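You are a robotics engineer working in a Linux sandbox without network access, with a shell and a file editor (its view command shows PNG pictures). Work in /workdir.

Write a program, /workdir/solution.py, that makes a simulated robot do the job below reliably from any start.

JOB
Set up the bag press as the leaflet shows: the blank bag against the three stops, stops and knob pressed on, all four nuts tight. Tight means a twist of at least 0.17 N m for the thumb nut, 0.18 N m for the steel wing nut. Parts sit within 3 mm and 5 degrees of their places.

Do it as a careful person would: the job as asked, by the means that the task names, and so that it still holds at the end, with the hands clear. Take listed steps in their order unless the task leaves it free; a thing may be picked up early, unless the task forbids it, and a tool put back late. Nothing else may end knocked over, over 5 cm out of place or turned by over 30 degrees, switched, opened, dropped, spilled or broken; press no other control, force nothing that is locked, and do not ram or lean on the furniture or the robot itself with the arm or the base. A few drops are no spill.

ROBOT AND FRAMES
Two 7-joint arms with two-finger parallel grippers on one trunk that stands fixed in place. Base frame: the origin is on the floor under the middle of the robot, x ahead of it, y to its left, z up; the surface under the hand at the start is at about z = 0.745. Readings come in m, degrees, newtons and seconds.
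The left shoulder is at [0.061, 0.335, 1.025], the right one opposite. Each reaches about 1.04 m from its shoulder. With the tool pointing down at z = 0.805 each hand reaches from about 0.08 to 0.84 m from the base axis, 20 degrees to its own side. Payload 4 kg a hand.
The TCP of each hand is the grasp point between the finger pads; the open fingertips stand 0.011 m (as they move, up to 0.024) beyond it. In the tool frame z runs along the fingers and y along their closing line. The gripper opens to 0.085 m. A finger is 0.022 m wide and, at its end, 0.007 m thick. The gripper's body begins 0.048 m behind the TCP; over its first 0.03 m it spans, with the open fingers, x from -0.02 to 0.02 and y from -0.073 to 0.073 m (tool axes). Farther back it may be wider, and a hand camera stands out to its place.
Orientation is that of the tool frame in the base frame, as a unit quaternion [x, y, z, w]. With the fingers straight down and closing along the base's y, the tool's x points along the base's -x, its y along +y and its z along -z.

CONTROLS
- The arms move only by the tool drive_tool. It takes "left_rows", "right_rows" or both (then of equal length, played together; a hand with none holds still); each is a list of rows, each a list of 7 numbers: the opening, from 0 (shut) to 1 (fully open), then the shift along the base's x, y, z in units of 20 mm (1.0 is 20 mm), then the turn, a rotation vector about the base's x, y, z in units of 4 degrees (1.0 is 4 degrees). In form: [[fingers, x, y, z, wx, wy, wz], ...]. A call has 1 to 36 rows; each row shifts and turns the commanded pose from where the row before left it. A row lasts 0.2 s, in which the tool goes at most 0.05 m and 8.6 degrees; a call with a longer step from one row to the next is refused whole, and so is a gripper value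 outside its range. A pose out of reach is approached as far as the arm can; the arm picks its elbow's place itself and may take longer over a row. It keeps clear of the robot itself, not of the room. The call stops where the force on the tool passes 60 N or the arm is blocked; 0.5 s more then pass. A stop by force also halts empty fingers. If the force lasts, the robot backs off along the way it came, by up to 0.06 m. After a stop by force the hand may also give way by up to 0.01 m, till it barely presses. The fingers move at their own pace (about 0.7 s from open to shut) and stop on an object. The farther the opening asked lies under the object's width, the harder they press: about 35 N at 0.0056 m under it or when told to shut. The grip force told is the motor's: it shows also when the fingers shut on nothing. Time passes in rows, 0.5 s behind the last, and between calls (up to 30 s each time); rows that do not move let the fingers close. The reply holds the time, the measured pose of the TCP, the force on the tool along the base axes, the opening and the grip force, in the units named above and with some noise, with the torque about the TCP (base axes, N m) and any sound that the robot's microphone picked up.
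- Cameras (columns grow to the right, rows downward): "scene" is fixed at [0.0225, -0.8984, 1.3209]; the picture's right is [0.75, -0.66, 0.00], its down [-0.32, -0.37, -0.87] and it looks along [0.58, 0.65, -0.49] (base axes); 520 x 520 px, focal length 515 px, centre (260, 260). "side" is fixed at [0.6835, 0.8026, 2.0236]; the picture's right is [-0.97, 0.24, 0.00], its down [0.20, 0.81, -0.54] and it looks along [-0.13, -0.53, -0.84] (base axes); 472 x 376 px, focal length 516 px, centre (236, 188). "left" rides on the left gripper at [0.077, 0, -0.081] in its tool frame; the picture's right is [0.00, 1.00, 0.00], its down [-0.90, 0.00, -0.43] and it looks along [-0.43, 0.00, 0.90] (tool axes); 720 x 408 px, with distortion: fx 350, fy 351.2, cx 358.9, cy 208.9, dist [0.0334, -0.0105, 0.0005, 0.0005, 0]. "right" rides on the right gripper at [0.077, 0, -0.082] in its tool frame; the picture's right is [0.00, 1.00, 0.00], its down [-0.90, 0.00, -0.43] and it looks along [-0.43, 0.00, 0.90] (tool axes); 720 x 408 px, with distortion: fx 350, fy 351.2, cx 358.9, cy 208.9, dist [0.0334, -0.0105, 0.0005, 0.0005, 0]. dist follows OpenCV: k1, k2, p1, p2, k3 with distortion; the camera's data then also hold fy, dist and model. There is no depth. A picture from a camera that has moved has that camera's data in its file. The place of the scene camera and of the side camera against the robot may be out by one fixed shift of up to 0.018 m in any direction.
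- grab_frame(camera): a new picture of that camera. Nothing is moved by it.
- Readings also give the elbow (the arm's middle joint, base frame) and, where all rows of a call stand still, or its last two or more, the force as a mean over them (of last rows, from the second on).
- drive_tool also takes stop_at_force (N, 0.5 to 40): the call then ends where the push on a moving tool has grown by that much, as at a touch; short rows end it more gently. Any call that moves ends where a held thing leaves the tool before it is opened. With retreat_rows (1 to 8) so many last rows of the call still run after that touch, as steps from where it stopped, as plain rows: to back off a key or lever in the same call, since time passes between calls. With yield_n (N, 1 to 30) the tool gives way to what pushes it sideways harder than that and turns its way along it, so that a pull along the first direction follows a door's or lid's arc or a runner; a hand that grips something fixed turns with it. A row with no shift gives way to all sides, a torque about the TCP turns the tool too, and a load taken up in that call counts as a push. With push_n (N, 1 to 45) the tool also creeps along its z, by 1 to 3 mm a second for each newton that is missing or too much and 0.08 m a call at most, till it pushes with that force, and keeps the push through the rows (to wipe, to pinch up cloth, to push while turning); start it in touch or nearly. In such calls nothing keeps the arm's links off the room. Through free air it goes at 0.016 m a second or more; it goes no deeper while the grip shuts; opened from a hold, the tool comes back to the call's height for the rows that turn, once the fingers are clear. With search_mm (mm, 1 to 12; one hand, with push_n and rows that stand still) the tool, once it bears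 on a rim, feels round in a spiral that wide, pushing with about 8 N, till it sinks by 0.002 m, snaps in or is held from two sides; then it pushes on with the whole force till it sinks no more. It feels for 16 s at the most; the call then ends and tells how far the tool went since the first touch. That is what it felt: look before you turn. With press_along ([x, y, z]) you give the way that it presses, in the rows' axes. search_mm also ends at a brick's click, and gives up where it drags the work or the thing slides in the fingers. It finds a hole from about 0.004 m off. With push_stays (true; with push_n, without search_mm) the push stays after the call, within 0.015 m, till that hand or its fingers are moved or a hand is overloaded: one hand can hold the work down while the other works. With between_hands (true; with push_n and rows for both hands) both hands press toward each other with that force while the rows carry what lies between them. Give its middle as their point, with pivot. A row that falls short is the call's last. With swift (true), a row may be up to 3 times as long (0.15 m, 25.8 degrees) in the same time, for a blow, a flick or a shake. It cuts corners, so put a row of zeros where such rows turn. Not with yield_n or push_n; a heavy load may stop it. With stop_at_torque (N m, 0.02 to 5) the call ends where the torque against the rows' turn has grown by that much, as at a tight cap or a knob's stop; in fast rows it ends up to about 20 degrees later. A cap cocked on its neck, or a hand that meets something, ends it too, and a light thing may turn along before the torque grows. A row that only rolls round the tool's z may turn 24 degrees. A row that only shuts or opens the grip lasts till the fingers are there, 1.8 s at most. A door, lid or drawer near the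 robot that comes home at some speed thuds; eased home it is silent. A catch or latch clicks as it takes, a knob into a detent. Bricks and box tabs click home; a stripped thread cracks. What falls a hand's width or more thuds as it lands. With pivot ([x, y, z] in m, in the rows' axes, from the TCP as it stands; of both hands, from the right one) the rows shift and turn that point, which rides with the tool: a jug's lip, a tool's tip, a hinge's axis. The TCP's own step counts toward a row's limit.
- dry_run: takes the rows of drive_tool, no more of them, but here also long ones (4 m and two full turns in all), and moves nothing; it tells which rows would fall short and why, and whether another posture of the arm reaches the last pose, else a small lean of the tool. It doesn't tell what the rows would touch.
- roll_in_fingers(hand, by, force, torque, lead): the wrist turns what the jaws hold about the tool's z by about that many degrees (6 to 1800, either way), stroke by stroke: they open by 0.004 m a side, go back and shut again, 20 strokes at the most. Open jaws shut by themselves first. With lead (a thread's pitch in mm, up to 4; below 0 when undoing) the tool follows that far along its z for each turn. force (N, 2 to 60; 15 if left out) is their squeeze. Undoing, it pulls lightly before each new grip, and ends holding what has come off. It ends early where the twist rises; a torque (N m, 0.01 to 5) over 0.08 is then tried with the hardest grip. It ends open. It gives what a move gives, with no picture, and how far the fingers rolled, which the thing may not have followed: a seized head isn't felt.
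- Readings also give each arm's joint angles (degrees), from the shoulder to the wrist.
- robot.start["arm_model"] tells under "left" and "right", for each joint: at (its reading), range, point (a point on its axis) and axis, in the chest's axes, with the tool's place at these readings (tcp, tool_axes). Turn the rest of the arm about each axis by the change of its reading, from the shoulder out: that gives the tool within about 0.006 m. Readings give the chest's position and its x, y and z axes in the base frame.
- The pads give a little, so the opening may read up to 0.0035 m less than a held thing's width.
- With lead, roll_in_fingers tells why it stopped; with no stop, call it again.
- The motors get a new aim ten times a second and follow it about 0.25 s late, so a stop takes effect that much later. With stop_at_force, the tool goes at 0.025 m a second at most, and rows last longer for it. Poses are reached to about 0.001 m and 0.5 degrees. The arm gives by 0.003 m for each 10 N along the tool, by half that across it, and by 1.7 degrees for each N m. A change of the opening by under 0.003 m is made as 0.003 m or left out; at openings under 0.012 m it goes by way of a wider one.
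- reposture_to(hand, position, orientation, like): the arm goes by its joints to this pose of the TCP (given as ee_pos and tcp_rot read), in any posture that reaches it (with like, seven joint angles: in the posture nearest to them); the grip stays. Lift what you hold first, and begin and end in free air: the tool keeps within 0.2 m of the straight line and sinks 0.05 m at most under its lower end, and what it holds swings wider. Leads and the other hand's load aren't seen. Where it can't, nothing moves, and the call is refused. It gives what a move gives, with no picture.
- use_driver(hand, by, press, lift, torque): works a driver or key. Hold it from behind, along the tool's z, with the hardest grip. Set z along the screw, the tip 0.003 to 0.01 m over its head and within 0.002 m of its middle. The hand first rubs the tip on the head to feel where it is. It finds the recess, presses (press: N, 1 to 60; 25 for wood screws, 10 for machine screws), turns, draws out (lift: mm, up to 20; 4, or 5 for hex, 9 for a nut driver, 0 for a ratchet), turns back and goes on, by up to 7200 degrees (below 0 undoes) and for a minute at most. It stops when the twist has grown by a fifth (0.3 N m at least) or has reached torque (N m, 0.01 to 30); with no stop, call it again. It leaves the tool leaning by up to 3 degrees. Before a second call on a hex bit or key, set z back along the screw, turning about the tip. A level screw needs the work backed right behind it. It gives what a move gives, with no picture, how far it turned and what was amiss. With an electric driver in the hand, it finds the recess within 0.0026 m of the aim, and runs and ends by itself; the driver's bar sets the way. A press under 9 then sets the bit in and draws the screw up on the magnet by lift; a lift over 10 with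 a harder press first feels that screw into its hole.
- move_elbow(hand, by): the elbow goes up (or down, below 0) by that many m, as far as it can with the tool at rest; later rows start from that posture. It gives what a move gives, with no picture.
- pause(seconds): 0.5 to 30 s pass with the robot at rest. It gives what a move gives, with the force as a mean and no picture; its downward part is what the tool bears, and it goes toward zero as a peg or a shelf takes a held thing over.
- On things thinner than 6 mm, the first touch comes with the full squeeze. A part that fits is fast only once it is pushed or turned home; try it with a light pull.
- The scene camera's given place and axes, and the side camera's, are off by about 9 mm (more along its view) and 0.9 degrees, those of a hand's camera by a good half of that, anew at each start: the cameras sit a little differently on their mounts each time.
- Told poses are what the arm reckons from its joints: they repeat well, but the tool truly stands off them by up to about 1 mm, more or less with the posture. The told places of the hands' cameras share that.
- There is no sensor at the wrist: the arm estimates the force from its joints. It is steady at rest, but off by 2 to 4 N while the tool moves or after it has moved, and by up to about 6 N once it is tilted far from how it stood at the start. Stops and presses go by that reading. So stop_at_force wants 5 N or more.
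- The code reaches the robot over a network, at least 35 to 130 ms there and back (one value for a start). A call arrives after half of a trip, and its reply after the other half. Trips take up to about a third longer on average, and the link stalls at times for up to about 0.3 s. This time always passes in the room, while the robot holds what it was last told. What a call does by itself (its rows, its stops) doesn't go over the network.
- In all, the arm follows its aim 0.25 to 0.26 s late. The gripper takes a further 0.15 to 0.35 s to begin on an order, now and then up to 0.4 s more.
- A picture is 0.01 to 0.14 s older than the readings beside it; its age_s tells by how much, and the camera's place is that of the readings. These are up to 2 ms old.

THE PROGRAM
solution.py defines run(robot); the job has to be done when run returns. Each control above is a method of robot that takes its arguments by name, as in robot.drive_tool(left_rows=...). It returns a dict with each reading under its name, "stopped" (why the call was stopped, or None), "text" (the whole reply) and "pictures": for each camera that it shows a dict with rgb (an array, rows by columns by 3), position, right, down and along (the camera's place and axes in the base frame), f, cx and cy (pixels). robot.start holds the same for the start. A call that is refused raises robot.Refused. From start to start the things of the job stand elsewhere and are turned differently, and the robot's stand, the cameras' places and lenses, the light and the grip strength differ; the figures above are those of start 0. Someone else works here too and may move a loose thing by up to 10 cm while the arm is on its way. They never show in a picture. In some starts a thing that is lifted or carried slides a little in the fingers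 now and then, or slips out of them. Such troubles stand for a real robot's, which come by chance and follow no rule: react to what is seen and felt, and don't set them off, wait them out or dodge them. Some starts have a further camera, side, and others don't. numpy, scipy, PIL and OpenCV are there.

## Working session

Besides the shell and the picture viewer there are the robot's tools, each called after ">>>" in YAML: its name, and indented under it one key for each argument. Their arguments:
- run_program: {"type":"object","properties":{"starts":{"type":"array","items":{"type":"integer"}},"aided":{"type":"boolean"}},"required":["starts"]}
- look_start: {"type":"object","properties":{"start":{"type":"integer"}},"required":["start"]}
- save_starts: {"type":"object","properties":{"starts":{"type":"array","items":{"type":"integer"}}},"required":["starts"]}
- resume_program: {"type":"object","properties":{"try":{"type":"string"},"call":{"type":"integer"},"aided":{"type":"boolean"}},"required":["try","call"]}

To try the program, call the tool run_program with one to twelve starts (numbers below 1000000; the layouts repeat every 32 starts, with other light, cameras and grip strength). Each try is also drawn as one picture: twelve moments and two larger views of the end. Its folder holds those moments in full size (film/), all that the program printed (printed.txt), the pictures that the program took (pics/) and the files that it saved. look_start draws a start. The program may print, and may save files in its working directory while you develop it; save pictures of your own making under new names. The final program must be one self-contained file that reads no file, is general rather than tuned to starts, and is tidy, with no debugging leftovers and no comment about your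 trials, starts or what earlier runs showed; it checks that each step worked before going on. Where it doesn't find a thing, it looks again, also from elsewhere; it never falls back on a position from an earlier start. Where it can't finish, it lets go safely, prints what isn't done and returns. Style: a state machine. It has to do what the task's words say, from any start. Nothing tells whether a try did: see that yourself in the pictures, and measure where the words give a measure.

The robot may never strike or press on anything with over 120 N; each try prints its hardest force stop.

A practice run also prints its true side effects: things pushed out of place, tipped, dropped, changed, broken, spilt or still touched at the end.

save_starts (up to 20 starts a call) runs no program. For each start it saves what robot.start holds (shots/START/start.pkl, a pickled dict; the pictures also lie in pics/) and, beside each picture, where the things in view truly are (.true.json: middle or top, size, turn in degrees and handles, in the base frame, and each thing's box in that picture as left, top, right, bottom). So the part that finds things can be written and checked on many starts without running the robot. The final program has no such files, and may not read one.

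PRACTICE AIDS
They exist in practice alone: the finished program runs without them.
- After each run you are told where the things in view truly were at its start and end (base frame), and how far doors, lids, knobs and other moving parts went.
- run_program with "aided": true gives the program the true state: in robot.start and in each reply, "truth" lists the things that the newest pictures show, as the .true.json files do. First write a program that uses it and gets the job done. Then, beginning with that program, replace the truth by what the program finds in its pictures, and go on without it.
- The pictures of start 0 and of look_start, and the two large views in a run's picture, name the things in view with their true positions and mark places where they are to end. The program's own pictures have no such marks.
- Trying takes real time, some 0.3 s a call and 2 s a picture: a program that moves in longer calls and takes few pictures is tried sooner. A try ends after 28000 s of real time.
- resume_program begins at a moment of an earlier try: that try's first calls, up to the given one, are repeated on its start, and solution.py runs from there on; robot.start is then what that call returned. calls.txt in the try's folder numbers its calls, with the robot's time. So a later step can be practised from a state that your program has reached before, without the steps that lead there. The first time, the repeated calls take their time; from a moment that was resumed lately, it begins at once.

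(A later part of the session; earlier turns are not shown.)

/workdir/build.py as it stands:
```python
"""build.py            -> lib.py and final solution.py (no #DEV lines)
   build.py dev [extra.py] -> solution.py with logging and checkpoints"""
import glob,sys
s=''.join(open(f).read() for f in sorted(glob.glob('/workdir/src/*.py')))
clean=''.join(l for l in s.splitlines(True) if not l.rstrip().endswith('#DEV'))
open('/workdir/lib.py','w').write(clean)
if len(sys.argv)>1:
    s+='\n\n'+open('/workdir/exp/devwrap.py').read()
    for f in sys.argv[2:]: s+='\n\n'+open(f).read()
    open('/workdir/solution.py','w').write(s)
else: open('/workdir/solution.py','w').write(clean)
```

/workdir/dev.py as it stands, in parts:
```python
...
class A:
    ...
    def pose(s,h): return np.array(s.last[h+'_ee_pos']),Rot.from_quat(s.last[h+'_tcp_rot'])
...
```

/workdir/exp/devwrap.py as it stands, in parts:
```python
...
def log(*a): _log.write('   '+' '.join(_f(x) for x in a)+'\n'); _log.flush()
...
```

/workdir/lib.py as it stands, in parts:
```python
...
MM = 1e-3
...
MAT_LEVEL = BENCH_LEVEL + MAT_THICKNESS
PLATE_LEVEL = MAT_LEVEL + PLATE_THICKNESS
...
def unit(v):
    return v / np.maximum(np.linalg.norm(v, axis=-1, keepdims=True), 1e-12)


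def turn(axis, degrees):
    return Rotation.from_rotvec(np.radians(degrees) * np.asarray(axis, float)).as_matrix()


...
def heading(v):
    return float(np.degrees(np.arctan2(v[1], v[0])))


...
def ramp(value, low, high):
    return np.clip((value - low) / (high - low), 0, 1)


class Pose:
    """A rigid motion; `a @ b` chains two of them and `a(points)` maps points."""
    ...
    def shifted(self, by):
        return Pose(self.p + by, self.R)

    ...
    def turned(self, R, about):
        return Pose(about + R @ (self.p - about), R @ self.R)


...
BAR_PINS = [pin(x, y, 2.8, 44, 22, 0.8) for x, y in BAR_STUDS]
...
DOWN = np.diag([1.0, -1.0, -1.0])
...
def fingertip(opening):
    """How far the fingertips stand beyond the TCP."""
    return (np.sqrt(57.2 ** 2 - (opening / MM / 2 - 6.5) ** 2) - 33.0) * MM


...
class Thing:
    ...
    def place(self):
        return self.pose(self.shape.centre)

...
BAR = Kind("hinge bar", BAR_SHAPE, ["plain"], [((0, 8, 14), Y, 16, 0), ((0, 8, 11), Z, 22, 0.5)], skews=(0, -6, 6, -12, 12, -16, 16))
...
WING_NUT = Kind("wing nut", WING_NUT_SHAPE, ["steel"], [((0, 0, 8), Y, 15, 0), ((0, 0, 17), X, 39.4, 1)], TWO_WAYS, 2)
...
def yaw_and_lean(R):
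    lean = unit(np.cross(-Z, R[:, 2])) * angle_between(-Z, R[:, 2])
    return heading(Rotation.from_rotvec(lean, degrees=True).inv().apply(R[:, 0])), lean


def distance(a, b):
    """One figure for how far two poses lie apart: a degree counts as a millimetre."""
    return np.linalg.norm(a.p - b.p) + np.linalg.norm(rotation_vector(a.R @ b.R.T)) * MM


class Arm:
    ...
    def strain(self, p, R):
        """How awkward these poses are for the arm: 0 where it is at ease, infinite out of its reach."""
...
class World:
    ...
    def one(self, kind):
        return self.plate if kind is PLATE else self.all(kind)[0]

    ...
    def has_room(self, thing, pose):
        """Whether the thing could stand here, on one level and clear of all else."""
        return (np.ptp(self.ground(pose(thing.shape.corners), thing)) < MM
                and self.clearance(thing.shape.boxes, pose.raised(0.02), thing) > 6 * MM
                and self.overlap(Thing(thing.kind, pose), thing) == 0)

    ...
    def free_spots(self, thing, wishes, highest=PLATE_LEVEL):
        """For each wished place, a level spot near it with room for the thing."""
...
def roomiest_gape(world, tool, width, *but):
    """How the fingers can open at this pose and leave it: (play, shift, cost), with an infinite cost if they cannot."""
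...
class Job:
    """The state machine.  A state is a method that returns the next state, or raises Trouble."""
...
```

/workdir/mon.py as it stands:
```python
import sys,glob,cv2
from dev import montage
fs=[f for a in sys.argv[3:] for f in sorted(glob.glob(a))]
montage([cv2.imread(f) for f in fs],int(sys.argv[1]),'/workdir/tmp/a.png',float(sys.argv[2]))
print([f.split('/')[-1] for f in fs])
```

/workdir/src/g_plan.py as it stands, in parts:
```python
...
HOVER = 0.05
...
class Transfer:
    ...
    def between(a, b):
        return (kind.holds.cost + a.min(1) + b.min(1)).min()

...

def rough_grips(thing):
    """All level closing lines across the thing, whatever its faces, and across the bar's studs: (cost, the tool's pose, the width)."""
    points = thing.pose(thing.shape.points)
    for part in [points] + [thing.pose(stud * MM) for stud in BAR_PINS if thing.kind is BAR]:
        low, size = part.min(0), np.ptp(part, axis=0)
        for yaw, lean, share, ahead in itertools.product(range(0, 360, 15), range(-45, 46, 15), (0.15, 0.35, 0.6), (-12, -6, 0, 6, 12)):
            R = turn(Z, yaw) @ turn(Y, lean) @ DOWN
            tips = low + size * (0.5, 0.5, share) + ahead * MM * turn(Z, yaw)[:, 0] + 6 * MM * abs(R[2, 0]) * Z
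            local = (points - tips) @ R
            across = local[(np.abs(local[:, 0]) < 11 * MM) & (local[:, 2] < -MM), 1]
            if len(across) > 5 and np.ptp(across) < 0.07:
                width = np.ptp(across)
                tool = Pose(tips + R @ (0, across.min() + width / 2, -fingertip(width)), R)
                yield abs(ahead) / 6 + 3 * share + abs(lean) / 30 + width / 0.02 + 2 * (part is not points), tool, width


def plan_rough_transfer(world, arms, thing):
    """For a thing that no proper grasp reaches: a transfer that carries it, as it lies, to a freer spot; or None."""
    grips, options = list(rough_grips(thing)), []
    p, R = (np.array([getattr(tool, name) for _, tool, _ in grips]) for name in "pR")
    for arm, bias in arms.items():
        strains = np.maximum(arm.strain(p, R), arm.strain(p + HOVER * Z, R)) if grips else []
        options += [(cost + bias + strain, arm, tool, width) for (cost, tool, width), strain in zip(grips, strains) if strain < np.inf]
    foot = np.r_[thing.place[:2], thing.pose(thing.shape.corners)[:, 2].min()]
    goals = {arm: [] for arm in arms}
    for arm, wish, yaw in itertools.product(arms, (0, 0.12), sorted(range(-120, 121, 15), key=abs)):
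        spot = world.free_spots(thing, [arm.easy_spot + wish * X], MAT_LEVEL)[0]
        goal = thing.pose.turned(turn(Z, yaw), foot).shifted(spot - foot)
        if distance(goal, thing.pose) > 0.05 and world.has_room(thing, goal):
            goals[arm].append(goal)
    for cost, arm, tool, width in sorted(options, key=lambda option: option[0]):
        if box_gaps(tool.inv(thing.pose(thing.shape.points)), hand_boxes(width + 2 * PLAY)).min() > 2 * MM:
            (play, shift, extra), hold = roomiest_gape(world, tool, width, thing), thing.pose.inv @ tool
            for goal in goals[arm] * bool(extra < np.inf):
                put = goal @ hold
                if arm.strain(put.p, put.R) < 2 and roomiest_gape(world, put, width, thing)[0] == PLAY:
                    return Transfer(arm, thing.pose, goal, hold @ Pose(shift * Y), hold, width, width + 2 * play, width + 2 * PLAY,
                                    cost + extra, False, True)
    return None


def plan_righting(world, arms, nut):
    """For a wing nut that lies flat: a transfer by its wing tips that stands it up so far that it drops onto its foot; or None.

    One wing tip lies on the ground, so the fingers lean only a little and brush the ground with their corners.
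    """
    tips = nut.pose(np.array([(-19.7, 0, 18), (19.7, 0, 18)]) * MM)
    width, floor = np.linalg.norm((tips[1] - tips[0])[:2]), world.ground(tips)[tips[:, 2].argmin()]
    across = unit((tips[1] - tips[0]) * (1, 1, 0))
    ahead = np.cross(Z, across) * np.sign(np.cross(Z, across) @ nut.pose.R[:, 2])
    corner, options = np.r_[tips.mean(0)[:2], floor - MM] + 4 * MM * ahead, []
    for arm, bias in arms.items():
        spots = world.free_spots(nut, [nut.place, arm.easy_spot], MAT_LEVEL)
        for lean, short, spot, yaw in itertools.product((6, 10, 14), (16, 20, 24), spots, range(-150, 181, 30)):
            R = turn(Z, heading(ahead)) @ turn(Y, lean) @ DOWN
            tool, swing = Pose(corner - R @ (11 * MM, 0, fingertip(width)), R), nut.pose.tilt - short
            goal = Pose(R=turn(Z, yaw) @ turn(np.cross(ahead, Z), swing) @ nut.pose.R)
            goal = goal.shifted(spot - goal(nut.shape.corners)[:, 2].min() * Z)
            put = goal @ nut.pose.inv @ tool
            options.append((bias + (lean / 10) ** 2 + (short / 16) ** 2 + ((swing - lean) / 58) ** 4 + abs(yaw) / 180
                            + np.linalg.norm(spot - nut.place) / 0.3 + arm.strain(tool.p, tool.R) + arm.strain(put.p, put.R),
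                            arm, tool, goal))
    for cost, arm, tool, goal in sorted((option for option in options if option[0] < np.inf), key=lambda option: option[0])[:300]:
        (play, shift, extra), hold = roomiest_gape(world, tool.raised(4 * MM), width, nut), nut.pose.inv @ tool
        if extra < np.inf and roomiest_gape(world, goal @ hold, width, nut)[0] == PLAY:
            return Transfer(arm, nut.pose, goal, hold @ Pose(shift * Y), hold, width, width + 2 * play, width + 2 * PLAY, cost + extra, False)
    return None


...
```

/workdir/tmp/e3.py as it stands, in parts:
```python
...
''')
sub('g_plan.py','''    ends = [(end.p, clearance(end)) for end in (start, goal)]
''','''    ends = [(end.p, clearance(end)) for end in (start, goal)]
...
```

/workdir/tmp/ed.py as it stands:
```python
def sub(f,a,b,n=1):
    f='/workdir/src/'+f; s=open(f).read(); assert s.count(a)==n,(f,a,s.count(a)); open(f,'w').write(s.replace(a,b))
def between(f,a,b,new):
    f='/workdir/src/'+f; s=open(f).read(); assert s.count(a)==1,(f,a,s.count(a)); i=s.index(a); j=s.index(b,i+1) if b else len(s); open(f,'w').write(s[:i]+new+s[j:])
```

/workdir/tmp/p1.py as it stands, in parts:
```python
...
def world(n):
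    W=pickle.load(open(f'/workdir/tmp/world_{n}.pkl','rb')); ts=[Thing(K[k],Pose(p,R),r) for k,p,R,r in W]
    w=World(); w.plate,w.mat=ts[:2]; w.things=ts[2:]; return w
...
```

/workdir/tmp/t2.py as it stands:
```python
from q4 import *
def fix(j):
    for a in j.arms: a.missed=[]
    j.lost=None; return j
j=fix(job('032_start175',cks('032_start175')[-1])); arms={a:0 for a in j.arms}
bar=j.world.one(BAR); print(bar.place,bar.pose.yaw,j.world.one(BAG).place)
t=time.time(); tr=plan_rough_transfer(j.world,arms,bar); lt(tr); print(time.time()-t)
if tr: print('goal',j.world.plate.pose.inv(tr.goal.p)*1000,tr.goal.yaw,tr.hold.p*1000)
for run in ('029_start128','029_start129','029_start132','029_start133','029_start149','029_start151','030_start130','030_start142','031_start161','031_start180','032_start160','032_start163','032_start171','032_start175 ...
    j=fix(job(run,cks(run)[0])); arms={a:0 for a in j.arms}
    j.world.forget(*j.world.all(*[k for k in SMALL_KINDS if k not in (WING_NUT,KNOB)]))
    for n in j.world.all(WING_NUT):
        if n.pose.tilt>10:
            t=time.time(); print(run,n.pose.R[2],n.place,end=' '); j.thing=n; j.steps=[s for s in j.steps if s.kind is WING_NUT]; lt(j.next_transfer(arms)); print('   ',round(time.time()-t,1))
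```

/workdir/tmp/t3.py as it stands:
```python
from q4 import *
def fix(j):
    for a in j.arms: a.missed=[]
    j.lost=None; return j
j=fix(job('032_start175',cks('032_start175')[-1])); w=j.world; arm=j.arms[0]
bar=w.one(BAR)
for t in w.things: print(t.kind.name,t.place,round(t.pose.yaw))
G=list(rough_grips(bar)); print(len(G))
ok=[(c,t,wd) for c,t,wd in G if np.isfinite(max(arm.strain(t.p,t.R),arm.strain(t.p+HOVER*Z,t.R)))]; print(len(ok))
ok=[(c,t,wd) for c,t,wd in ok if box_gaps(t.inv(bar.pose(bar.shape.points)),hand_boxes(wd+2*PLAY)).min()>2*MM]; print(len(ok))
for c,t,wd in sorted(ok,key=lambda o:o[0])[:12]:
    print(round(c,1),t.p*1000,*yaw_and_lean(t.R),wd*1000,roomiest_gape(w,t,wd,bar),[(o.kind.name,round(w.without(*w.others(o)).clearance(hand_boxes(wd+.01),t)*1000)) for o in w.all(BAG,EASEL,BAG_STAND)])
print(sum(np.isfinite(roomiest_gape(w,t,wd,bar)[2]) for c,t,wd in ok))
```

>>> look_start:
  start: 15

```text
t: 0.0
left_ee_pos: [0.4336, 0.1529, 1.0655]
left_tcp_rot: [-0.001, 1.0, 0.0, 0.0]
left_contact_force: [0.0, 0.0, 0.0]
left_ft_torque: [0.0, 0.0, 0.0]
left_opening: 0.0853
left_gripper_force: 0.1
left_joint angles: [-5.8, 19.3, -43.6, 85.1, 13.4, 80.9, 141.7]
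left_elbow: [0.194, 0.3512, 1.4232]
right_ee_pos: [0.4725, -0.2681, 1.0113]
right_tcp_rot: [0.0, 1.0, 0.0, 0.001]
right_contact_force: [0.0, 0.0, 0.0]
right_ft_torque: [0.0, 0.0, 0.0]
right_opening: 0.0853
right_gripper_force: 0.1
right_joint angles: [-37.8, 39.6, -81.5, 91.6, 39.4, 83.3, 133.3]
right_elbow: [0.2621, -0.5001, 1.3531]
chest position: [-0.0, -0.0001, 1.0248]
chest axes: [[1.0, 0.0004, 0.0], [-0.0004, 1.0, 0.0], [0.0, 0.0, 1.0]]
pictures: runs/033_start15/pics/000_scene.png, runs/033_start15/pics/000_right.png, runs/033_start15/pics/000_left.png, runs/033_start15/pics/000_side.png
```

```bash
cd /workdir && ./py mon.py 2 1.4 runs/033_start15/pics/000_scene.png runs/033_start15/pics/000_side.png; cat >> tmp/t3.py <<'E'
for c,t,wd in ok:
    g=roomiest_gape(w,t,wd,bar)
    if np.isfinite(g[2]): print(round(c,1),t.p*1000,*yaw_and_lean(t.R),wd*1000,g,arm.strain(t.p,t.R))
foot=np.r_[bar.place[:2],bar.pose(bar.shape.corners)[:,2].min()]
for wish in (0,.12):
    spot=w.free_spots(bar,[arm.easy_spot+wish*X],MAT_LEVEL)[0]; print(spot,[yaw for yaw in range(-90,90,15) if w.has_room(bar,bar.pose.turned(turn(Z,yaw),foot).shifted(spot-foot))])
E
./py tmp/t3.py | tail -9;  ./py mon.py 2 1.4 runs/033_start15/pics/000_scene.png runs/033_start15/pics/000_side.png
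```

```text
['000_scene.png', '000_side.png']
6
5.7 [843.73 386.29 808.04] 0.0 [  0. -15.   0.] 3.942931584078435 (0.005, 0, np.float64(1.0)) 0.3559136248995361
6.5 [843.74 386.33 813.51] 0.0 [  0. -15.   0.] 3.0384153902625055 (0.005, 0, np.float64(0.1272429791168347)) 0.381493422350481
5.6 [849.72 386.12 813.6 ] 0.0 [  0. -15.   0.] 5.576147321712965 (0.005, 0, np.float64(0.0)) 0.6088176428559653
5.7 [843.73 386.29 808.04] 180.0 [ -0. -15.   0.] 3.942931584078435 (0.005, 0, np.float64(0.6019974757725127)) 2.2916251367936007
5.6 [849.72 386.12 813.6 ] 180.0 [ -0. -15.   0.] 5.576147321712965 (0.005, 0, np.float64(0.0)) 2.5539689061734565
6.5 [843.74 386.33 813.51] 180.0 [ -0. -15.   0.] 3.0384153902625055 (0.005, 0, np.float64(0.12724297911683008)) 2.318191102413377
[0.93 0.25 0.75] [-45]
[0.93 0.25 0.75] [-45]
['000_scene.png', '000_side.png']
```

View /workdir/tmp/a.png

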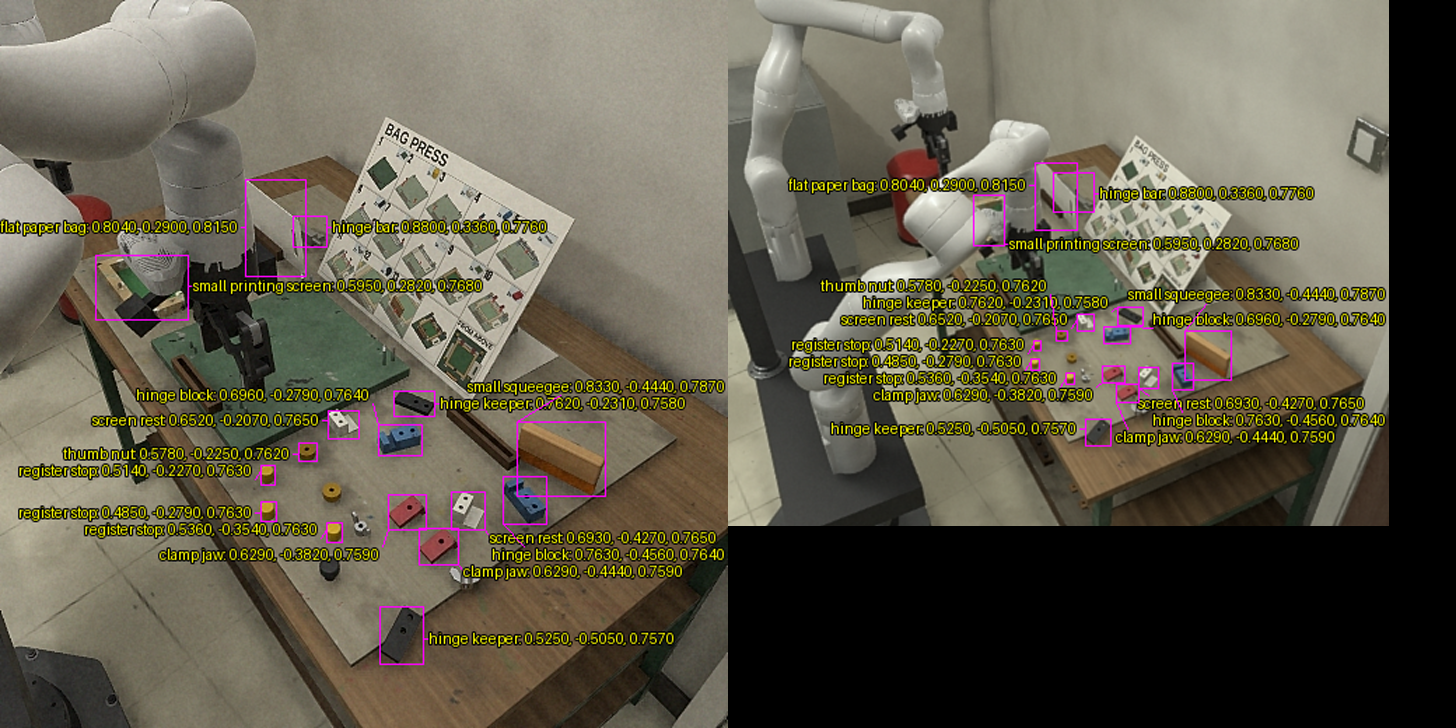

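```bash
cd /workdir && cat > tmp/e1.py <<'E'
from ed import *
between('g_plan.py','def rough_grips(thing):','    for cost, arm, tool, width in sorted(options','''def rough_grips(thing):
    """All level closing lines across the thing, whatever its faces, and across the bar's studs: (cost, the tool's pose, the width)."""
    points = thing.pose(thing.shape.points)
    for part in [points] + [thing.pose(stud * MM) for stud in BAR_PINS if thing.kind is BAR]:
        low, size = part.min(0), np.ptp(part, axis=0)
        for yaw, lean in itertools.product(range(0, 360, 15), (0, 15, -15, 20, -20, 30, -30, 45, -45)):
            R = turn(Z, yaw) @ turn(Y, lean) @ DOWN
            for share, ahead in itertools.product((0.15, 0.35, 0.5, 0.6), (-12, -6, 0, 6, 12)):
                tips = low + size * (0.5, 0.5, share) + ahead * MM * unit(R[:, 0] * (1, 1, 0)) + 6 * MM * abs(R[2, 0]) * Z
                local = (points - tips) @ R
                across = local[(np.abs(local[:, 0]) < 11 * MM) & (local[:, 2] < -MM), 1]
                width = np.ptp(across) if len(across) > 5 else 0
                if 5 * MM < width < 0.07:
                    tool = Pose(tips + R @ (0, across.min() + width / 2, -fingertip(width)), R)
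                    yield abs(ahead) / 6 + 3 * share + abs(lean) / 30 + width / 0.02 + 2 * (part is not points), tool, width


def plan_rough_transfer(world, arms, thing):
    """For a thing that no proper grasp reaches: a transfer that carries it, as it lies, to a freer spot; or None."""
    grips, options, goals = list(rough_grips(thing)), [], {}
    p, R = np.reshape([tool.p for _, tool, _ in grips], (-1, 3)), np.reshape([tool.R for _, tool, _ in grips], (-1, 3, 3))
    foot = np.r_[thing.place[:2], thing.pose(thing.shape.corners)[:, 2].min()]
    for arm, bias in arms.items():
        strains = np.maximum(arm.strain(p, R), arm.strain(p + HOVER * Z, R))
        options += [(cost + bias + strain, arm, tool, width) for (cost, tool, width), strain in zip(grips, strains) if strain < np.inf]
        spot = world.free_spots(thing, [arm.easy_spot], PLATE_LEVEL if thing.kind is BAR else MAT_LEVEL)[0]
        ways = [thing.pose.turned(turn(Z, yaw), foot).shifted(spot - foot) for yaw in sorted(range(-120, 121, 15), key=abs)]
        goals[arm] = [way for way in ways if distance(way, thing.pose) > 0.05 and world.has_room(thing, way)]
''')
between('g_plan.py','    corner, options = np.r_[tips','    for cost, arm, tool, goal in sorted(','''    height, options = tips[:, 2].min() + 1.6 * MM - floor, []
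    for arm, bias in arms.items():
        spots = world.free_spots(nut, [nut.place, arm.easy_spot], MAT_LEVEL)
        for lean, short, spot, yaw in itertools.product((6, 10, 14, 20, 26, 32), (0, 8, 16, 20, 24), spots, range(-150, 181, 30)):
            R = turn(Z, heading(ahead)) @ turn(Y, lean) @ DOWN
            tool = Pose(np.r_[tips.mean(0)[:2], floor - MM] + 3 * MM * ahead - R @ (11 * MM, 0, fingertip(width)), R)
            overlap, swing = (height * Z - 3 * MM * ahead) @ -R[:, 2], nut.pose.tilt - short
            goal = Pose(R=turn(Z, yaw) @ turn(np.cross(ahead, Z), swing) @ nut.pose.R)
            goal = goal.shifted(spot - goal(nut.shape.corners)[:, 2].min() * Z)
            put = goal @ nut.pose.inv @ tool
            options.append((bias + 12 * ramp(overlap, 4 * MM, 0) + (lean / 30) ** 2 + (short / 16) ** 2 + ((swing - lean) / 58) ** 4
                            + abs(yaw) / 180 + np.linalg.norm(spot - nut.place) / 0.3
                            + arm.strain(tool.p, tool.R) + arm.strain(put.p, put.R), arm, tool, goal))
''')
sub('g_plan.py','One wing tip lies on the ground, so the fingers lean only a little and brush the ground with their corners.','The fingers brush the ground with their corners; the lower a wing tip lies, the less they may lean.')
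sub('g_plan.py',"(height * Z - 3 * MM * ahead) @ -R[:, 2]","(3 * MM * ahead - height * Z) @ R[:, 2]")
E
cd tmp && python3 e1.py && cd .. && python3 build.py && sed -i 's/j.steps=\[s for s in j.steps if s.kind is WING_NUT\]/j.steps=[s for s in leaflet_steps() if s.kind is WING_NUT]/; s/print(run,n.pose.R\[2\]/print(run[-3:],n.pose.R[2]/' tmp/t2.py && ./py tmp/t2.py | sed 's/\(\.[0-9][0-9]\)[0-9]*/\1/g'
```

```text
[0.88 0.33 0.78] 95.96 [0.8  0.29 0.82]
left ROUGH 6.7 w 5.5 pick [847.72 386.12 813.46] 1.37e-15 [  0. -20.   0.] put [646.9  41.9 832. ] -14.99 [ -5.18 -19.32   0.  ] tilt 0.14
1.76
goal [-14.22  16.26   0.18] 80.96 [56.45 22.21 59.85]
128 [ 0.02  0.85 -0.53] [ 0.56 -0.51  0.75] right ROUGH 2.9 w 32.8 pick [ 552.34 -516.23  769.77] -90.00 [-0. -0.  0.] put [ 492.05 -269.28  780.49] -90.00 [-0. -0.  0.] tilt 122.21
    0.8
129 [-0.03  1.   -0.04] [ 0.49 -0.49  0.76] right STAGE 2.6 w 39.4 pick [ 491.22 -479.04  778.19] 68.08 [-24.12   9.7    0.  ] put [ 540.32 -423.34  777.72] 68.08 [ 53.95 -21.71   0.  ] tilt 8.00
    0.8
132 [ 0.  1. -0.] [ 0.36 -0.4   0.76] right STAGE 7.0 w 39.4 pick [ 357.83 -404.34  776.68] -156.86 [ 2.36 -5.52  0.  ] put [ 353.48 -395.42  773.97] -66.86 [-58.92 -25.18   0.  ] tilt 20.00
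    0.8
132 [-0.02  1.   -0.  ] [ 0.37 -0.52  0.76] right STAGE 2.7 w 39.4 pick [ 364.53 -532.7   778.04] -112.63 [ 29.54 -12.31   0.  ] put [ 443.59 -447.77  780.95] -112.63 [-46.22  19.27   0.  ] tilt 8.00
    0.8
133 [-0.    1.   -0.02] [ 0.48 -0.4   0.76] left STAGE 3.1 w 39.4 pick [ 467.57 -395.85  778.04] 131.98 [-23.79 -21.41   0.  ] put [ 480.2  -390.32  780.53] -108.01 [-48.85  15.89   0.  ] tilt 8.00
    0.8
133 [-0.01  1.   -0.01] [ 0.43 -0.53  0.76] right ROUGH 2.3 w 23.2 pick [ 431.16 -532.82  779.75] 60.00 [-0. -0.  0.] put [ 516.89 -313.    780.24] 60.00 [-0. -0.  0.] tilt 90.81
    1.4
151 [-0.01  1.    0.01] [ 0.54 -0.5   0.76] right STAGE 2.2 w 39.4 pick [ 537.15 -512.49  778.19] -91.79 [25.99 -0.82  0.  ] put [ 550.58 -454.53  778.61] -91.79 [-55.59   1.74   0.  ] tilt 8.00
    0.8
151 [ 0.01  1.   -0.03] [ 0.57 -0.57  0.76] right STAGE 2.7 w 39.4 pick [ 579.49 -564.79  778.19] 41.12 [-17.1   19.58   0.  ] put [ 634.89 -525.35  777.89] 71.12 [ 54.84 -18.75   0.  ] tilt 8.00
    0.7
161 [ 0.04 -1.   -0.04] [ 0.49 -0.49  0.76] right STAGE 2.6 w 39.4 pick [ 492.08 -479.17  778.19] 67.89 [-24.09   9.79   0.  ] put [ 541.54 -423.16  777.73] 67.89 [ 53.77 -21.84   0.  ] tilt 8.00
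    0.8
180 [-0.02  1.   -0.01] [ 0.5  -0.39  0.76] right ROUGH 2.5 w 21.8 pick [ 497.77 -395.98  778.86] 30.00 [ 0. -0.  0.] put [ 505.83 -251.18  780.28] 30.00 [ 0. -0.  0.] tilt 90.37
    1.3
160 [ 0.02  0.85 -0.52] [ 0.56 -0.51  0.75] right ROUGH 2.5 w 32.8 pick [ 552.76 -515.42  771.04] -90.00 [-0. -0.  0.] put [ 492.97 -265.03  780.47] -90.00 [-0. -0.  0.] tilt 121.65
    0.5
163 [ 0.02 -1.   -0.01] [ 0.46 -0.39  0.76] right STAGE 2.5 w 39.4 pick [ 458.46 -402.16  778.04] -90.49 [32.   -0.28  0.  ] put [ 479.6  -332.42  780.73] -90.49 [-50.36   0.44   0.  ] tilt 8.00
    0.7
163 [ 0.02 -1.   -0.02] [ 0.44 -0.43  0.76] right STAGE 2.6 w 39.4 pick [ 441.83 -440.85  778.19] -106.77 [24.89 -7.5   0.  ] put [ 563.47 -397.6   777.87] -106.77 [-54.77  16.51   0.  ] tilt 8.00
    0.7
171 [-0.02  1.   -0.02] [ 0.56 -0.54  0.76] right ROUGH 2.4 w 23.2 pick [ 562.09 -535.05  779.69] -90.00 [ 0.  0. -0.] put [ 546.39 -313.02  780.24] -90.00 [ 0.  0. -0.] tilt 90.86
    1.3
175 [ 0.02  1.   -0.05] [ 0.63 -0.5   0.76] right ROUGH 2.4 w 22.2 pick [ 627.15 -497.55  779.45] -45.00 [ 0.  0. -0.] put [ 547.37 -263.31  780.34] -45.00 [ 0.  0. -0.] tilt 92.59
    1.1
106 [ 0.01  1.   -0.01] [ 0.54 -0.44  0.76] right STAGE 2.5 w 39.4 pick [ 546.55 -445.55  778.19] -79.44 [25.56  4.76 -0.  ] put [ 544.61 -345.45  778.17] -79.44 [-55.63 -10.36   0.  ] tilt 8.00
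    0.7
108 [-0.01  1.   -0.01] [ 0.54 -0.49  0.76] right ROUGH 2.5 w 21.6 pick [ 545.97 -486.88  779.  ] -59.99 [ 0.  0. -0.] put [ 517.12 -266.2   780.28] -59.99 [ 0.  0. -0.] tilt 90.29
    1.2
108 [0. 1. 0.] [ 0.47 -0.34  0.76] right STAGE 2.3 w 39.4 pick [ 463.89 -355.84  778.04] -104.90 [30.92 -8.23  0.  ] put [ 469.21 -321.93  780.87] -104.90 [-48.31  12.86   0.  ] tilt 8.00
    0.8
113 [ 0.01  1.   -0.05] [ 0.52 -0.44  0.76] right ROUGH 2.5 w 21.9 pick [ 518.41 -436.54  779.27] -90.00 [-0. -0.  0.] put [ 495.11 -220.02  780.35] -90.00 [-0. -0.  0.] tilt 92.72
    1.3
```

```bash
cd /workdir && cat > exp/h20.py <<'E'
def HOOK(job):
    old_plan,old_choose=Job.plan,Job.choose
    def plan(self):
        nxt=old_plan(self)
        if self.thing.kind is WING_NUT and self.transfer.final:
            log('UPRIGHT',self.thing.pose.tilt); self.thing.base=self.world.mat; self.steps.pop(0); return self.choose
        return nxt
    def choose(self):
        if not _S.get('waited'):
            _S['waited']=1
            if self.world.one(BAR).place[0]<0.85: self.steps=[s for s in self.steps if s.kind is WING_NUT]
            t=time.time()
            for _ in range(20):
                self.robot.pause(seconds=30)
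                if time.time()-t>240: break
            log('waited',time.time()-t,_S['t'])
        return old_choose(self)
    Job.plan,Job.choose=plan,choose
E
echo '{"real":1500,"troubles":8,"only":["hinge bar","wing nut"]}' > tmp/conf.json; python3 build.py dev exp/h20.py
```

```text
(no output)
```

>>> run_program:
  starts: [195,203,196,197,215,207]

```text
start 195: the program ran to its end; ended at 741 s after 99 calls; force stops 0; side effects: none; picture: runs/034_start195/film.png
truly, at the start (base frame, m): screen rest middle [0.366, -0.261, 0.765], turned -177.0 degrees; screen rest middle [0.529, -0.316, 0.765], turned -90.0 degrees; hinge block middle [0.679, -0.454, 0.764], turned -5.0 degrees; hinge block middle [0.607, -0.276, 0.764], turned 66.0 degrees; hinge bar middle [0.638, 0.282, 0.776], turned -90.0 degrees; hinge keeper middle [0.595, -0.475, 0.758], turned -16.0 degrees; hinge keeper middle [0.62, -0.215, 0.758], turned 117.0 degrees; flat paper bag middle [0.704, 0.29, 0.815], turned -90.0 degrees; small printing screen middle [0.495, 0.282, 0.768], turned -90.0 degrees; clamp jaw middle [0.529, -0.382, 0.759], turned -90.0 degrees; clamp jaw middle [0.529, -0.444, 0.759], turned -90.0 degrees; small squeegee middle [0.778, -0.329, 0.787], turned 16.0 degrees; register stop middle [0.41, -0.245, 0.763], turned -90.0 degrees; register stop middle [0.41, -0.307, 0.763], turned -90.0 degrees; register stop middle [0.373, -0.327, 0.763], turned 64.0 degrees; thumb nut middle [0.45, -0.237, 0.762], turned 94.0 degrees
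truly, at the end (base frame, m): screen rest middle [0.366, -0.261, 0.765], turned -177.0 degrees; screen rest middle [0.529, -0.316, 0.765], turned -90.0 degrees; hinge block middle [0.679, -0.454, 0.764], turned -5.0 degrees; hinge block middle [0.607, -0.276, 0.764], turned 66.0 degrees; hinge bar middle [0.638, 0.282, 0.776], turned -90.0 degrees; hinge keeper middle [0.595, -0.475, 0.758], turned -16.0 degrees; hinge keeper middle [0.62, -0.215, 0.758], turned 117.0 degrees; flat paper bag middle [0.704, 0.29, 0.815], turned -90.0 degrees; small printing screen middle [0.495, 0.282, 0.768], turned -90.0 degrees; clamp jaw middle [0.529, -0.382, 0.759], turned -90.0 degrees; clamp jaw middle [0.529, -0.444, 0.759], turned -90.0 degrees; small squeegee middle [0.778, -0.329, 0.787], turned 16.0 degrees; register stop middle [0.41, -0.245, 0.763], turned -90.0 degrees; register stop middle [0.41, -0.307, 0.763], turned -90.0 degrees; register stop middle [0.373, -0.327, 0.763], turned 64.0 degrees; thumb nut middle [0.45, -0.237, 0.762], turned 94.0 degrees
The bag press is set up.
left 0 t 741 real 536 calls 99

start 203: the program ran to its end; ended at 783 s after 118 calls; force stops 0; side effects: none; picture: runs/034_start203/film.png
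truly, at the start (base frame, m): screen rest middle [0.867, -0.384, 0.765], turned -110.0 degrees; screen rest middle [0.515, -0.566, 0.761], turned 151.0 degrees; hinge block middle [0.742, -0.282, 0.764], turned 47.0 degrees; hinge block middle [0.664, -0.27, 0.764], turned -167.0 degrees; hinge bar middle [0.738, 0.232, 0.776], turned -90.0 degrees; hinge keeper middle [0.745, -0.536, 0.758], turned 33.0 degrees; hinge keeper middle [0.698, -0.427, 0.758], turned 39.0 degrees; flat paper bag middle [0.804, 0.24, 0.815], turned -90.0 degrees; small printing screen middle [0.562, 0.303, 0.768], turned -105.0 degrees; clamp jaw middle [0.629, -0.432, 0.759], turned -90.0 degrees; clamp jaw middle [0.629, -0.494, 0.759], turned -90.0 degrees; small squeegee middle [0.797, -0.39, 0.789], turned -90.0 degrees; register stop middle [0.5, -0.29, 0.763], turned -157.0 degrees; register stop middle [0.467, -0.345, 0.763], turned -167.0 degrees; register stop middle [0.51, -0.384, 0.763], turned 114.0 degrees; thumb nut middle [0.597, -0.274, 0.762], turned 8.0 degrees
truly, at the end (base frame, m): screen rest middle [0.867, -0.384, 0.765], turned -110.0 degrees; screen rest middle [0.515, -0.566, 0.761], turned 151.0 degrees; hinge block middle [0.742, -0.282, 0.764], turned 47.0 degrees; hinge block middle [0.664, -0.27, 0.764], turned -167.0 degrees; hinge bar middle [0.738, 0.232, 0.776], turned -90.0 degrees; hinge keeper middle [0.745, -0.536, 0.758], turned 33.0 degrees; hinge keeper middle [0.698, -0.427, 0.758], turned 39.0 degrees; flat paper bag middle [0.804, 0.24, 0.815], turned -90.0 degrees; small printing screen middle [0.562, 0.303, 0.768], turned -105.0 degrees; clamp jaw middle [0.629, -0.432, 0.759], turned -90.0 degrees; clamp jaw middle [0.629, -0.494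, 0.759], turned -90.0 degrees; small squeegee middle [0.797, -0.39, 0.789], turned -90.0 degrees; register stop middle [0.5, -0.29, 0.763], turned -157.0 degrees; register stop middle [0.467, -0.345, 0.763], turned -167.0 degrees; register stop middle [0.51, -0.384, 0.763], turned 114.0 degrees; thumb nut middle [0.597, -0.274, 0.762], turned 8.0 degrees
The bag press is set up.
left 0 t 783 real 569 calls 118

start 196: the program ran to its end; ended at 786 s after 111 calls; force stops 0; side effects: none; picture: runs/034_start196/film.png
truly, at the start (base frame, m): screen rest middle [0.662, -0.425, 0.765], turned 3.0 degrees; screen rest middle [0.26, -0.208, 0.765], turned 101.0 degrees; hinge block middle [0.578, -0.267, 0.764], turned -112.0 degrees; hinge block middle [0.51, -0.357, 0.764], turned -90.0 degrees; hinge bar middle [0.704, 0.254, 0.776], turned 78.0 degrees; hinge keeper middle [0.573, -0.532, 0.758], turned 25.0 degrees; hinge keeper middle [0.5, -0.441, 0.758], turned -48.0 degrees; flat paper bag middle [0.604, 0.24, 0.815], turned -90.0 degrees; small printing screen middle [0.363, 0.268, 0.768], turned -99.0 degrees; clamp jaw middle [0.429, -0.432, 0.759], turned -90.0 degrees; clamp jaw middle [0.429, -0.494, 0.759], turned -90.0 degrees; small squeegee middle [0.597, -0.39, 0.789], turned -90.0 degrees; register stop middle [0.308, -0.278, 0.763], turned 39.0 degrees; register stop middle [0.31, -0.357, 0.763], turned -90.0 degrees; register stop middle [0.241, -0.404, 0.754], turned 87.0 degrees; thumb nut middle [0.352, -0.309, 0.762], turned -34.0 degrees
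truly, at the end (base frame, m): screen rest middle [0.662, -0.425, 0.765], turned 3.0 degrees; screen rest middle [0.26, -0.208, 0.765], turned 101.0 degrees; hinge block middle [0.578, -0.267, 0.764], turned -112.0 degrees; hinge block middle [0.51, -0.357, 0.764], turned -90.0 degrees; hinge bar middle [0.704, 0.254, 0.776], turned 78.0 degrees; hinge keeper middle [0.573, -0.532, 0.758], turned 25.0 degrees; hinge keeper middle [0.5, -0.441, 0.758], turned -48.0 degrees; flat paper bag middle [0.604, 0.24, 0.815], turned -90.0 degrees; small printing screen middle [0.363, 0.268, 0.768], turned -99.0 degrees; clamp jaw middle [0.429, -0.432, 0.759], turned -90.0 degrees; clamp jaw middle [0.429, -0.494, 0.759], turned -90.0 degrees; small squeegee middle [0.597, -0.39, 0.789], turned -90.0 degrees; register stop middle [0.308, -0.278, 0.763], turned 39.0 degrees; register stop middle [0.31, -0.357, 0.763], turned -90.0 degrees; register stop middle [0.241, -0.404, 0.754], turned 87.0 degrees; thumb nut middle [0.352, -0.309, 0.762], turned -34.0 degrees
The bag press is set up.
left 0 t 786 real 576 calls 111

start 197: the program ran to its end; ended at 803 s after 122 calls; force stops 0; side effects: none; picture: runs/034_start197/film.png
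truly, at the start (base frame, m): screen rest middle [0.67, -0.286, 0.765], turned 33.0 degrees; screen rest middle [0.756, -0.418, 0.765], turned 72.0 degrees; hinge block middle [0.584, -0.549, 0.764], turned 161.0 degrees; hinge block middle [0.61, -0.357, 0.764], turned -90.0 degrees; hinge bar middle [0.638, 0.232, 0.776], turned -90.0 degrees; hinge keeper middle [0.68, -0.537, 0.758], turned 43.0 degrees; hinge keeper middle [0.47, -0.49, 0.758], turned 1.0 degrees; flat paper bag middle [0.704, 0.24, 0.815], turned -90.0 degrees; small printing screen middle [0.447, 0.316, 0.768], turned 90.0 degrees; clamp jaw middle [0.529, -0.432, 0.759], turned -90.0 degrees; clamp jaw middle [0.529, -0.494, 0.759], turned -90.0 degrees; small squeegee middle [0.697, -0.39, 0.789], turned -90.0 degrees; register stop middle [0.379, -0.291, 0.763], turned -22.0 degrees; register stop middle [0.379, -0.376, 0.763], turned -124.0 degrees; register stop middle [0.395, -0.415, 0.763], turned 171.0 degrees; thumb nut middle [0.443, -0.31, 0.762], turned -43.0 degrees
truly, at the end (base frame, m): screen rest middle [0.67, -0.286, 0.765], turned 33.0 degrees; screen rest middle [0.756, -0.418, 0.765], turned 72.0 degrees; hinge block middle [0.584, -0.549, 0.764], turned 161.0 degrees; hinge block middle [0.61, -0.357, 0.764], turned -90.0 degrees; hinge bar middle [0.638, 0.232, 0.776], turned -90.0 degrees; hinge keeper middle [0.68, -0.537, 0.758], turned 43.0 degrees; hinge keeper middle [0.47, -0.49, 0.758], turned 1.0 degrees; flat paper bag middle [0.704, 0.24, 0.815], turned -90.0 degrees; small printing screen middle [0.447, 0.316, 0.768], turned 90.0 degrees; clamp jaw middle [0.529, -0.432, 0.759], turned -90.0 degrees; clamp jaw middle [0.529, -0.494, 0.759], turned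 -90.0 degrees; small squeegee middle [0.697, -0.39, 0.789], turned -90.0 degrees; register stop middle [0.379, -0.291, 0.763], turned -22.0 degrees; register stop middle [0.379, -0.376, 0.763], turned -124.0 degrees; register stop middle [0.395, -0.415, 0.763], turned 171.0 degrees; thumb nut middle [0.443, -0.31, 0.762], turned -43.0 degrees
The bag press is set up.
left 0 t 803 real 576 calls 122

start 215: the program ran to its end; ended at 761 s after 117 calls; force stops 0; side effects: none; picture: runs/034_start215/film.png
truly, at the start (base frame, m): screen rest middle [0.829, -0.552, 0.765], turned 175.0 degrees; screen rest middle [0.774, -0.332, 0.765], turned -148.0 degrees; hinge block middle [0.638, -0.388, 0.764], turned 53.0 degrees; hinge block middle [0.899, -0.428, 0.764], turned 127.0 degrees; hinge bar middle [0.738, 0.182, 0.776], turned -90.0 degrees; hinge keeper middle [0.758, -0.442, 0.758], turned -176.0 degrees; hinge keeper middle [0.744, -0.562, 0.758], turned 36.0 degrees; flat paper bag middle [0.804, 0.19, 0.815], turned -90.0 degrees; small printing screen middle [0.595, 0.182, 0.768], turned -90.0 degrees; clamp jaw middle [0.629, -0.482, 0.759], turned -90.0 degrees; clamp jaw middle [0.629, -0.544, 0.759], turned -90.0 degrees; small squeegee middle [0.881, -0.484, 0.787], turned 173.0 degrees; register stop middle [0.487, -0.364, 0.763], turned -70.0 degrees; register stop middle [0.47, -0.433, 0.763], turned -15.0 degrees; register stop middle [0.471, -0.513, 0.763], turned 7.0 degrees; thumb nut middle [0.567, -0.345, 0.762], turned -90.0 degrees
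truly, at the end (base frame, m): screen rest middle [0.829, -0.552, 0.765], turned 175.0 degrees; screen rest middle [0.774, -0.332, 0.765], turned -148.0 degrees; hinge block middle [0.638, -0.388, 0.764], turned 53.0 degrees; hinge block middle [0.899, -0.428, 0.764], turned 127.0 degrees; hinge bar middle [0.738, 0.182, 0.776], turned -90.0 degrees; hinge keeper middle [0.758, -0.442, 0.758], turned -176.0 degrees; hinge keeper middle [0.744, -0.562, 0.758], turned 36.0 degrees; flat paper bag middle [0.804, 0.19, 0.815], turned -90.0 degrees; small printing screen middle [0.595, 0.182, 0.768], turned -90.0 degrees; clamp jaw middle [0.629, -0.482, 0.759], turned -90.0 degrees; clamp jaw middle [0.629, -0.544, 0.759], turned -90.0 degrees; small squeegee middle [0.881, -0.484, 0.787], turned 173.0 degrees; register stop middle [0.487, -0.364, 0.763], turned -70.0 degrees; register stop middle [0.47, -0.433, 0.763], turned -15.0 degrees; register stop middle [0.471, -0.513, 0.763], turned 7.0 degrees; thumb nut middle [0.567, -0.345, 0.762], turned -90.0 degrees
The bag press is set up.
left 0 t 761 real 544 calls 117

start 207: the program ran to its end; ended at 810 s after 137 calls; force stops 0; side effects: none; picture: runs/034_start207/film.png
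truly, at the start (base frame, m): screen rest middle [0.652, -0.207, 0.765], turned -95.0 degrees; screen rest middle [0.693, -0.427, 0.765], turned -154.0 degrees; hinge block middle [0.696, -0.279, 0.764], turned -106.0 degrees; hinge block middle [0.763, -0.456, 0.764], turned 171.0 degrees; hinge bar middle [0.88, 0.336, 0.776], turned 96.0 degrees; hinge keeper middle [0.762, -0.231, 0.758], turned -155.0 degrees; hinge keeper middle [0.525, -0.505, 0.757], turned -62.0 degrees; flat paper bag middle [0.804, 0.29, 0.815], turned -90.0 degrees; small printing screen middle [0.595, 0.282, 0.768], turned -90.0 degrees; clamp jaw middle [0.629, -0.382, 0.759], turned -90.0 degrees; clamp jaw middle [0.629, -0.444, 0.759], turned -90.0 degrees; small squeegee middle [0.833, -0.444, 0.787], turned -72.0 degrees; register stop middle [0.514, -0.227, 0.763], turned -163.0 degrees; register stop middle [0.485, -0.279, 0.763], turned 83.0 degrees; register stop middle [0.536, -0.354, 0.763], turned -179.0 degrees; thumb nut middle [0.578, -0.225, 0.762], turned -69.0 degrees
truly, at the end (base frame, m): screen rest middle [0.652, -0.207, 0.765], turned -95.0 degrees; screen rest middle [0.693, -0.427, 0.765], turned -154.0 degrees; hinge block middle [0.696, -0.279, 0.764], turned -106.0 degrees; hinge block middle [0.763, -0.456, 0.764], turned 171.0 degrees; hinge bar middle [0.74, -0.029, 0.794], turned -90.0 degrees; hinge keeper middle [0.762, -0.231, 0.758], turned -155.0 degrees; hinge keeper middle [0.525, -0.505, 0.757], turned -62.0 degrees; flat paper bag middle [0.804, 0.29, 0.815], turned -90.0 degrees; small printing screen middle [0.595, 0.282, 0.768], turned -90.0 degrees; clamp jaw middle [0.629, -0.382, 0.759], turned -90.0 degrees; clamp jaw middle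 [0.629, -0.444, 0.759], turned -90.0 degrees; small squeegee middle [0.833, -0.444, 0.787], turned -72.0 degrees; register stop middle [0.514, -0.227, 0.763], turned -163.0 degrees; register stop middle [0.485, -0.279, 0.763], turned 83.0 degrees; register stop middle [0.536, -0.354, 0.763], turned -179.0 degrees; thumb nut middle [0.578, -0.225, 0.762], turned -69.0 degrees
The bag press is set up.
left 0 t 810 real 596 calls 137
```

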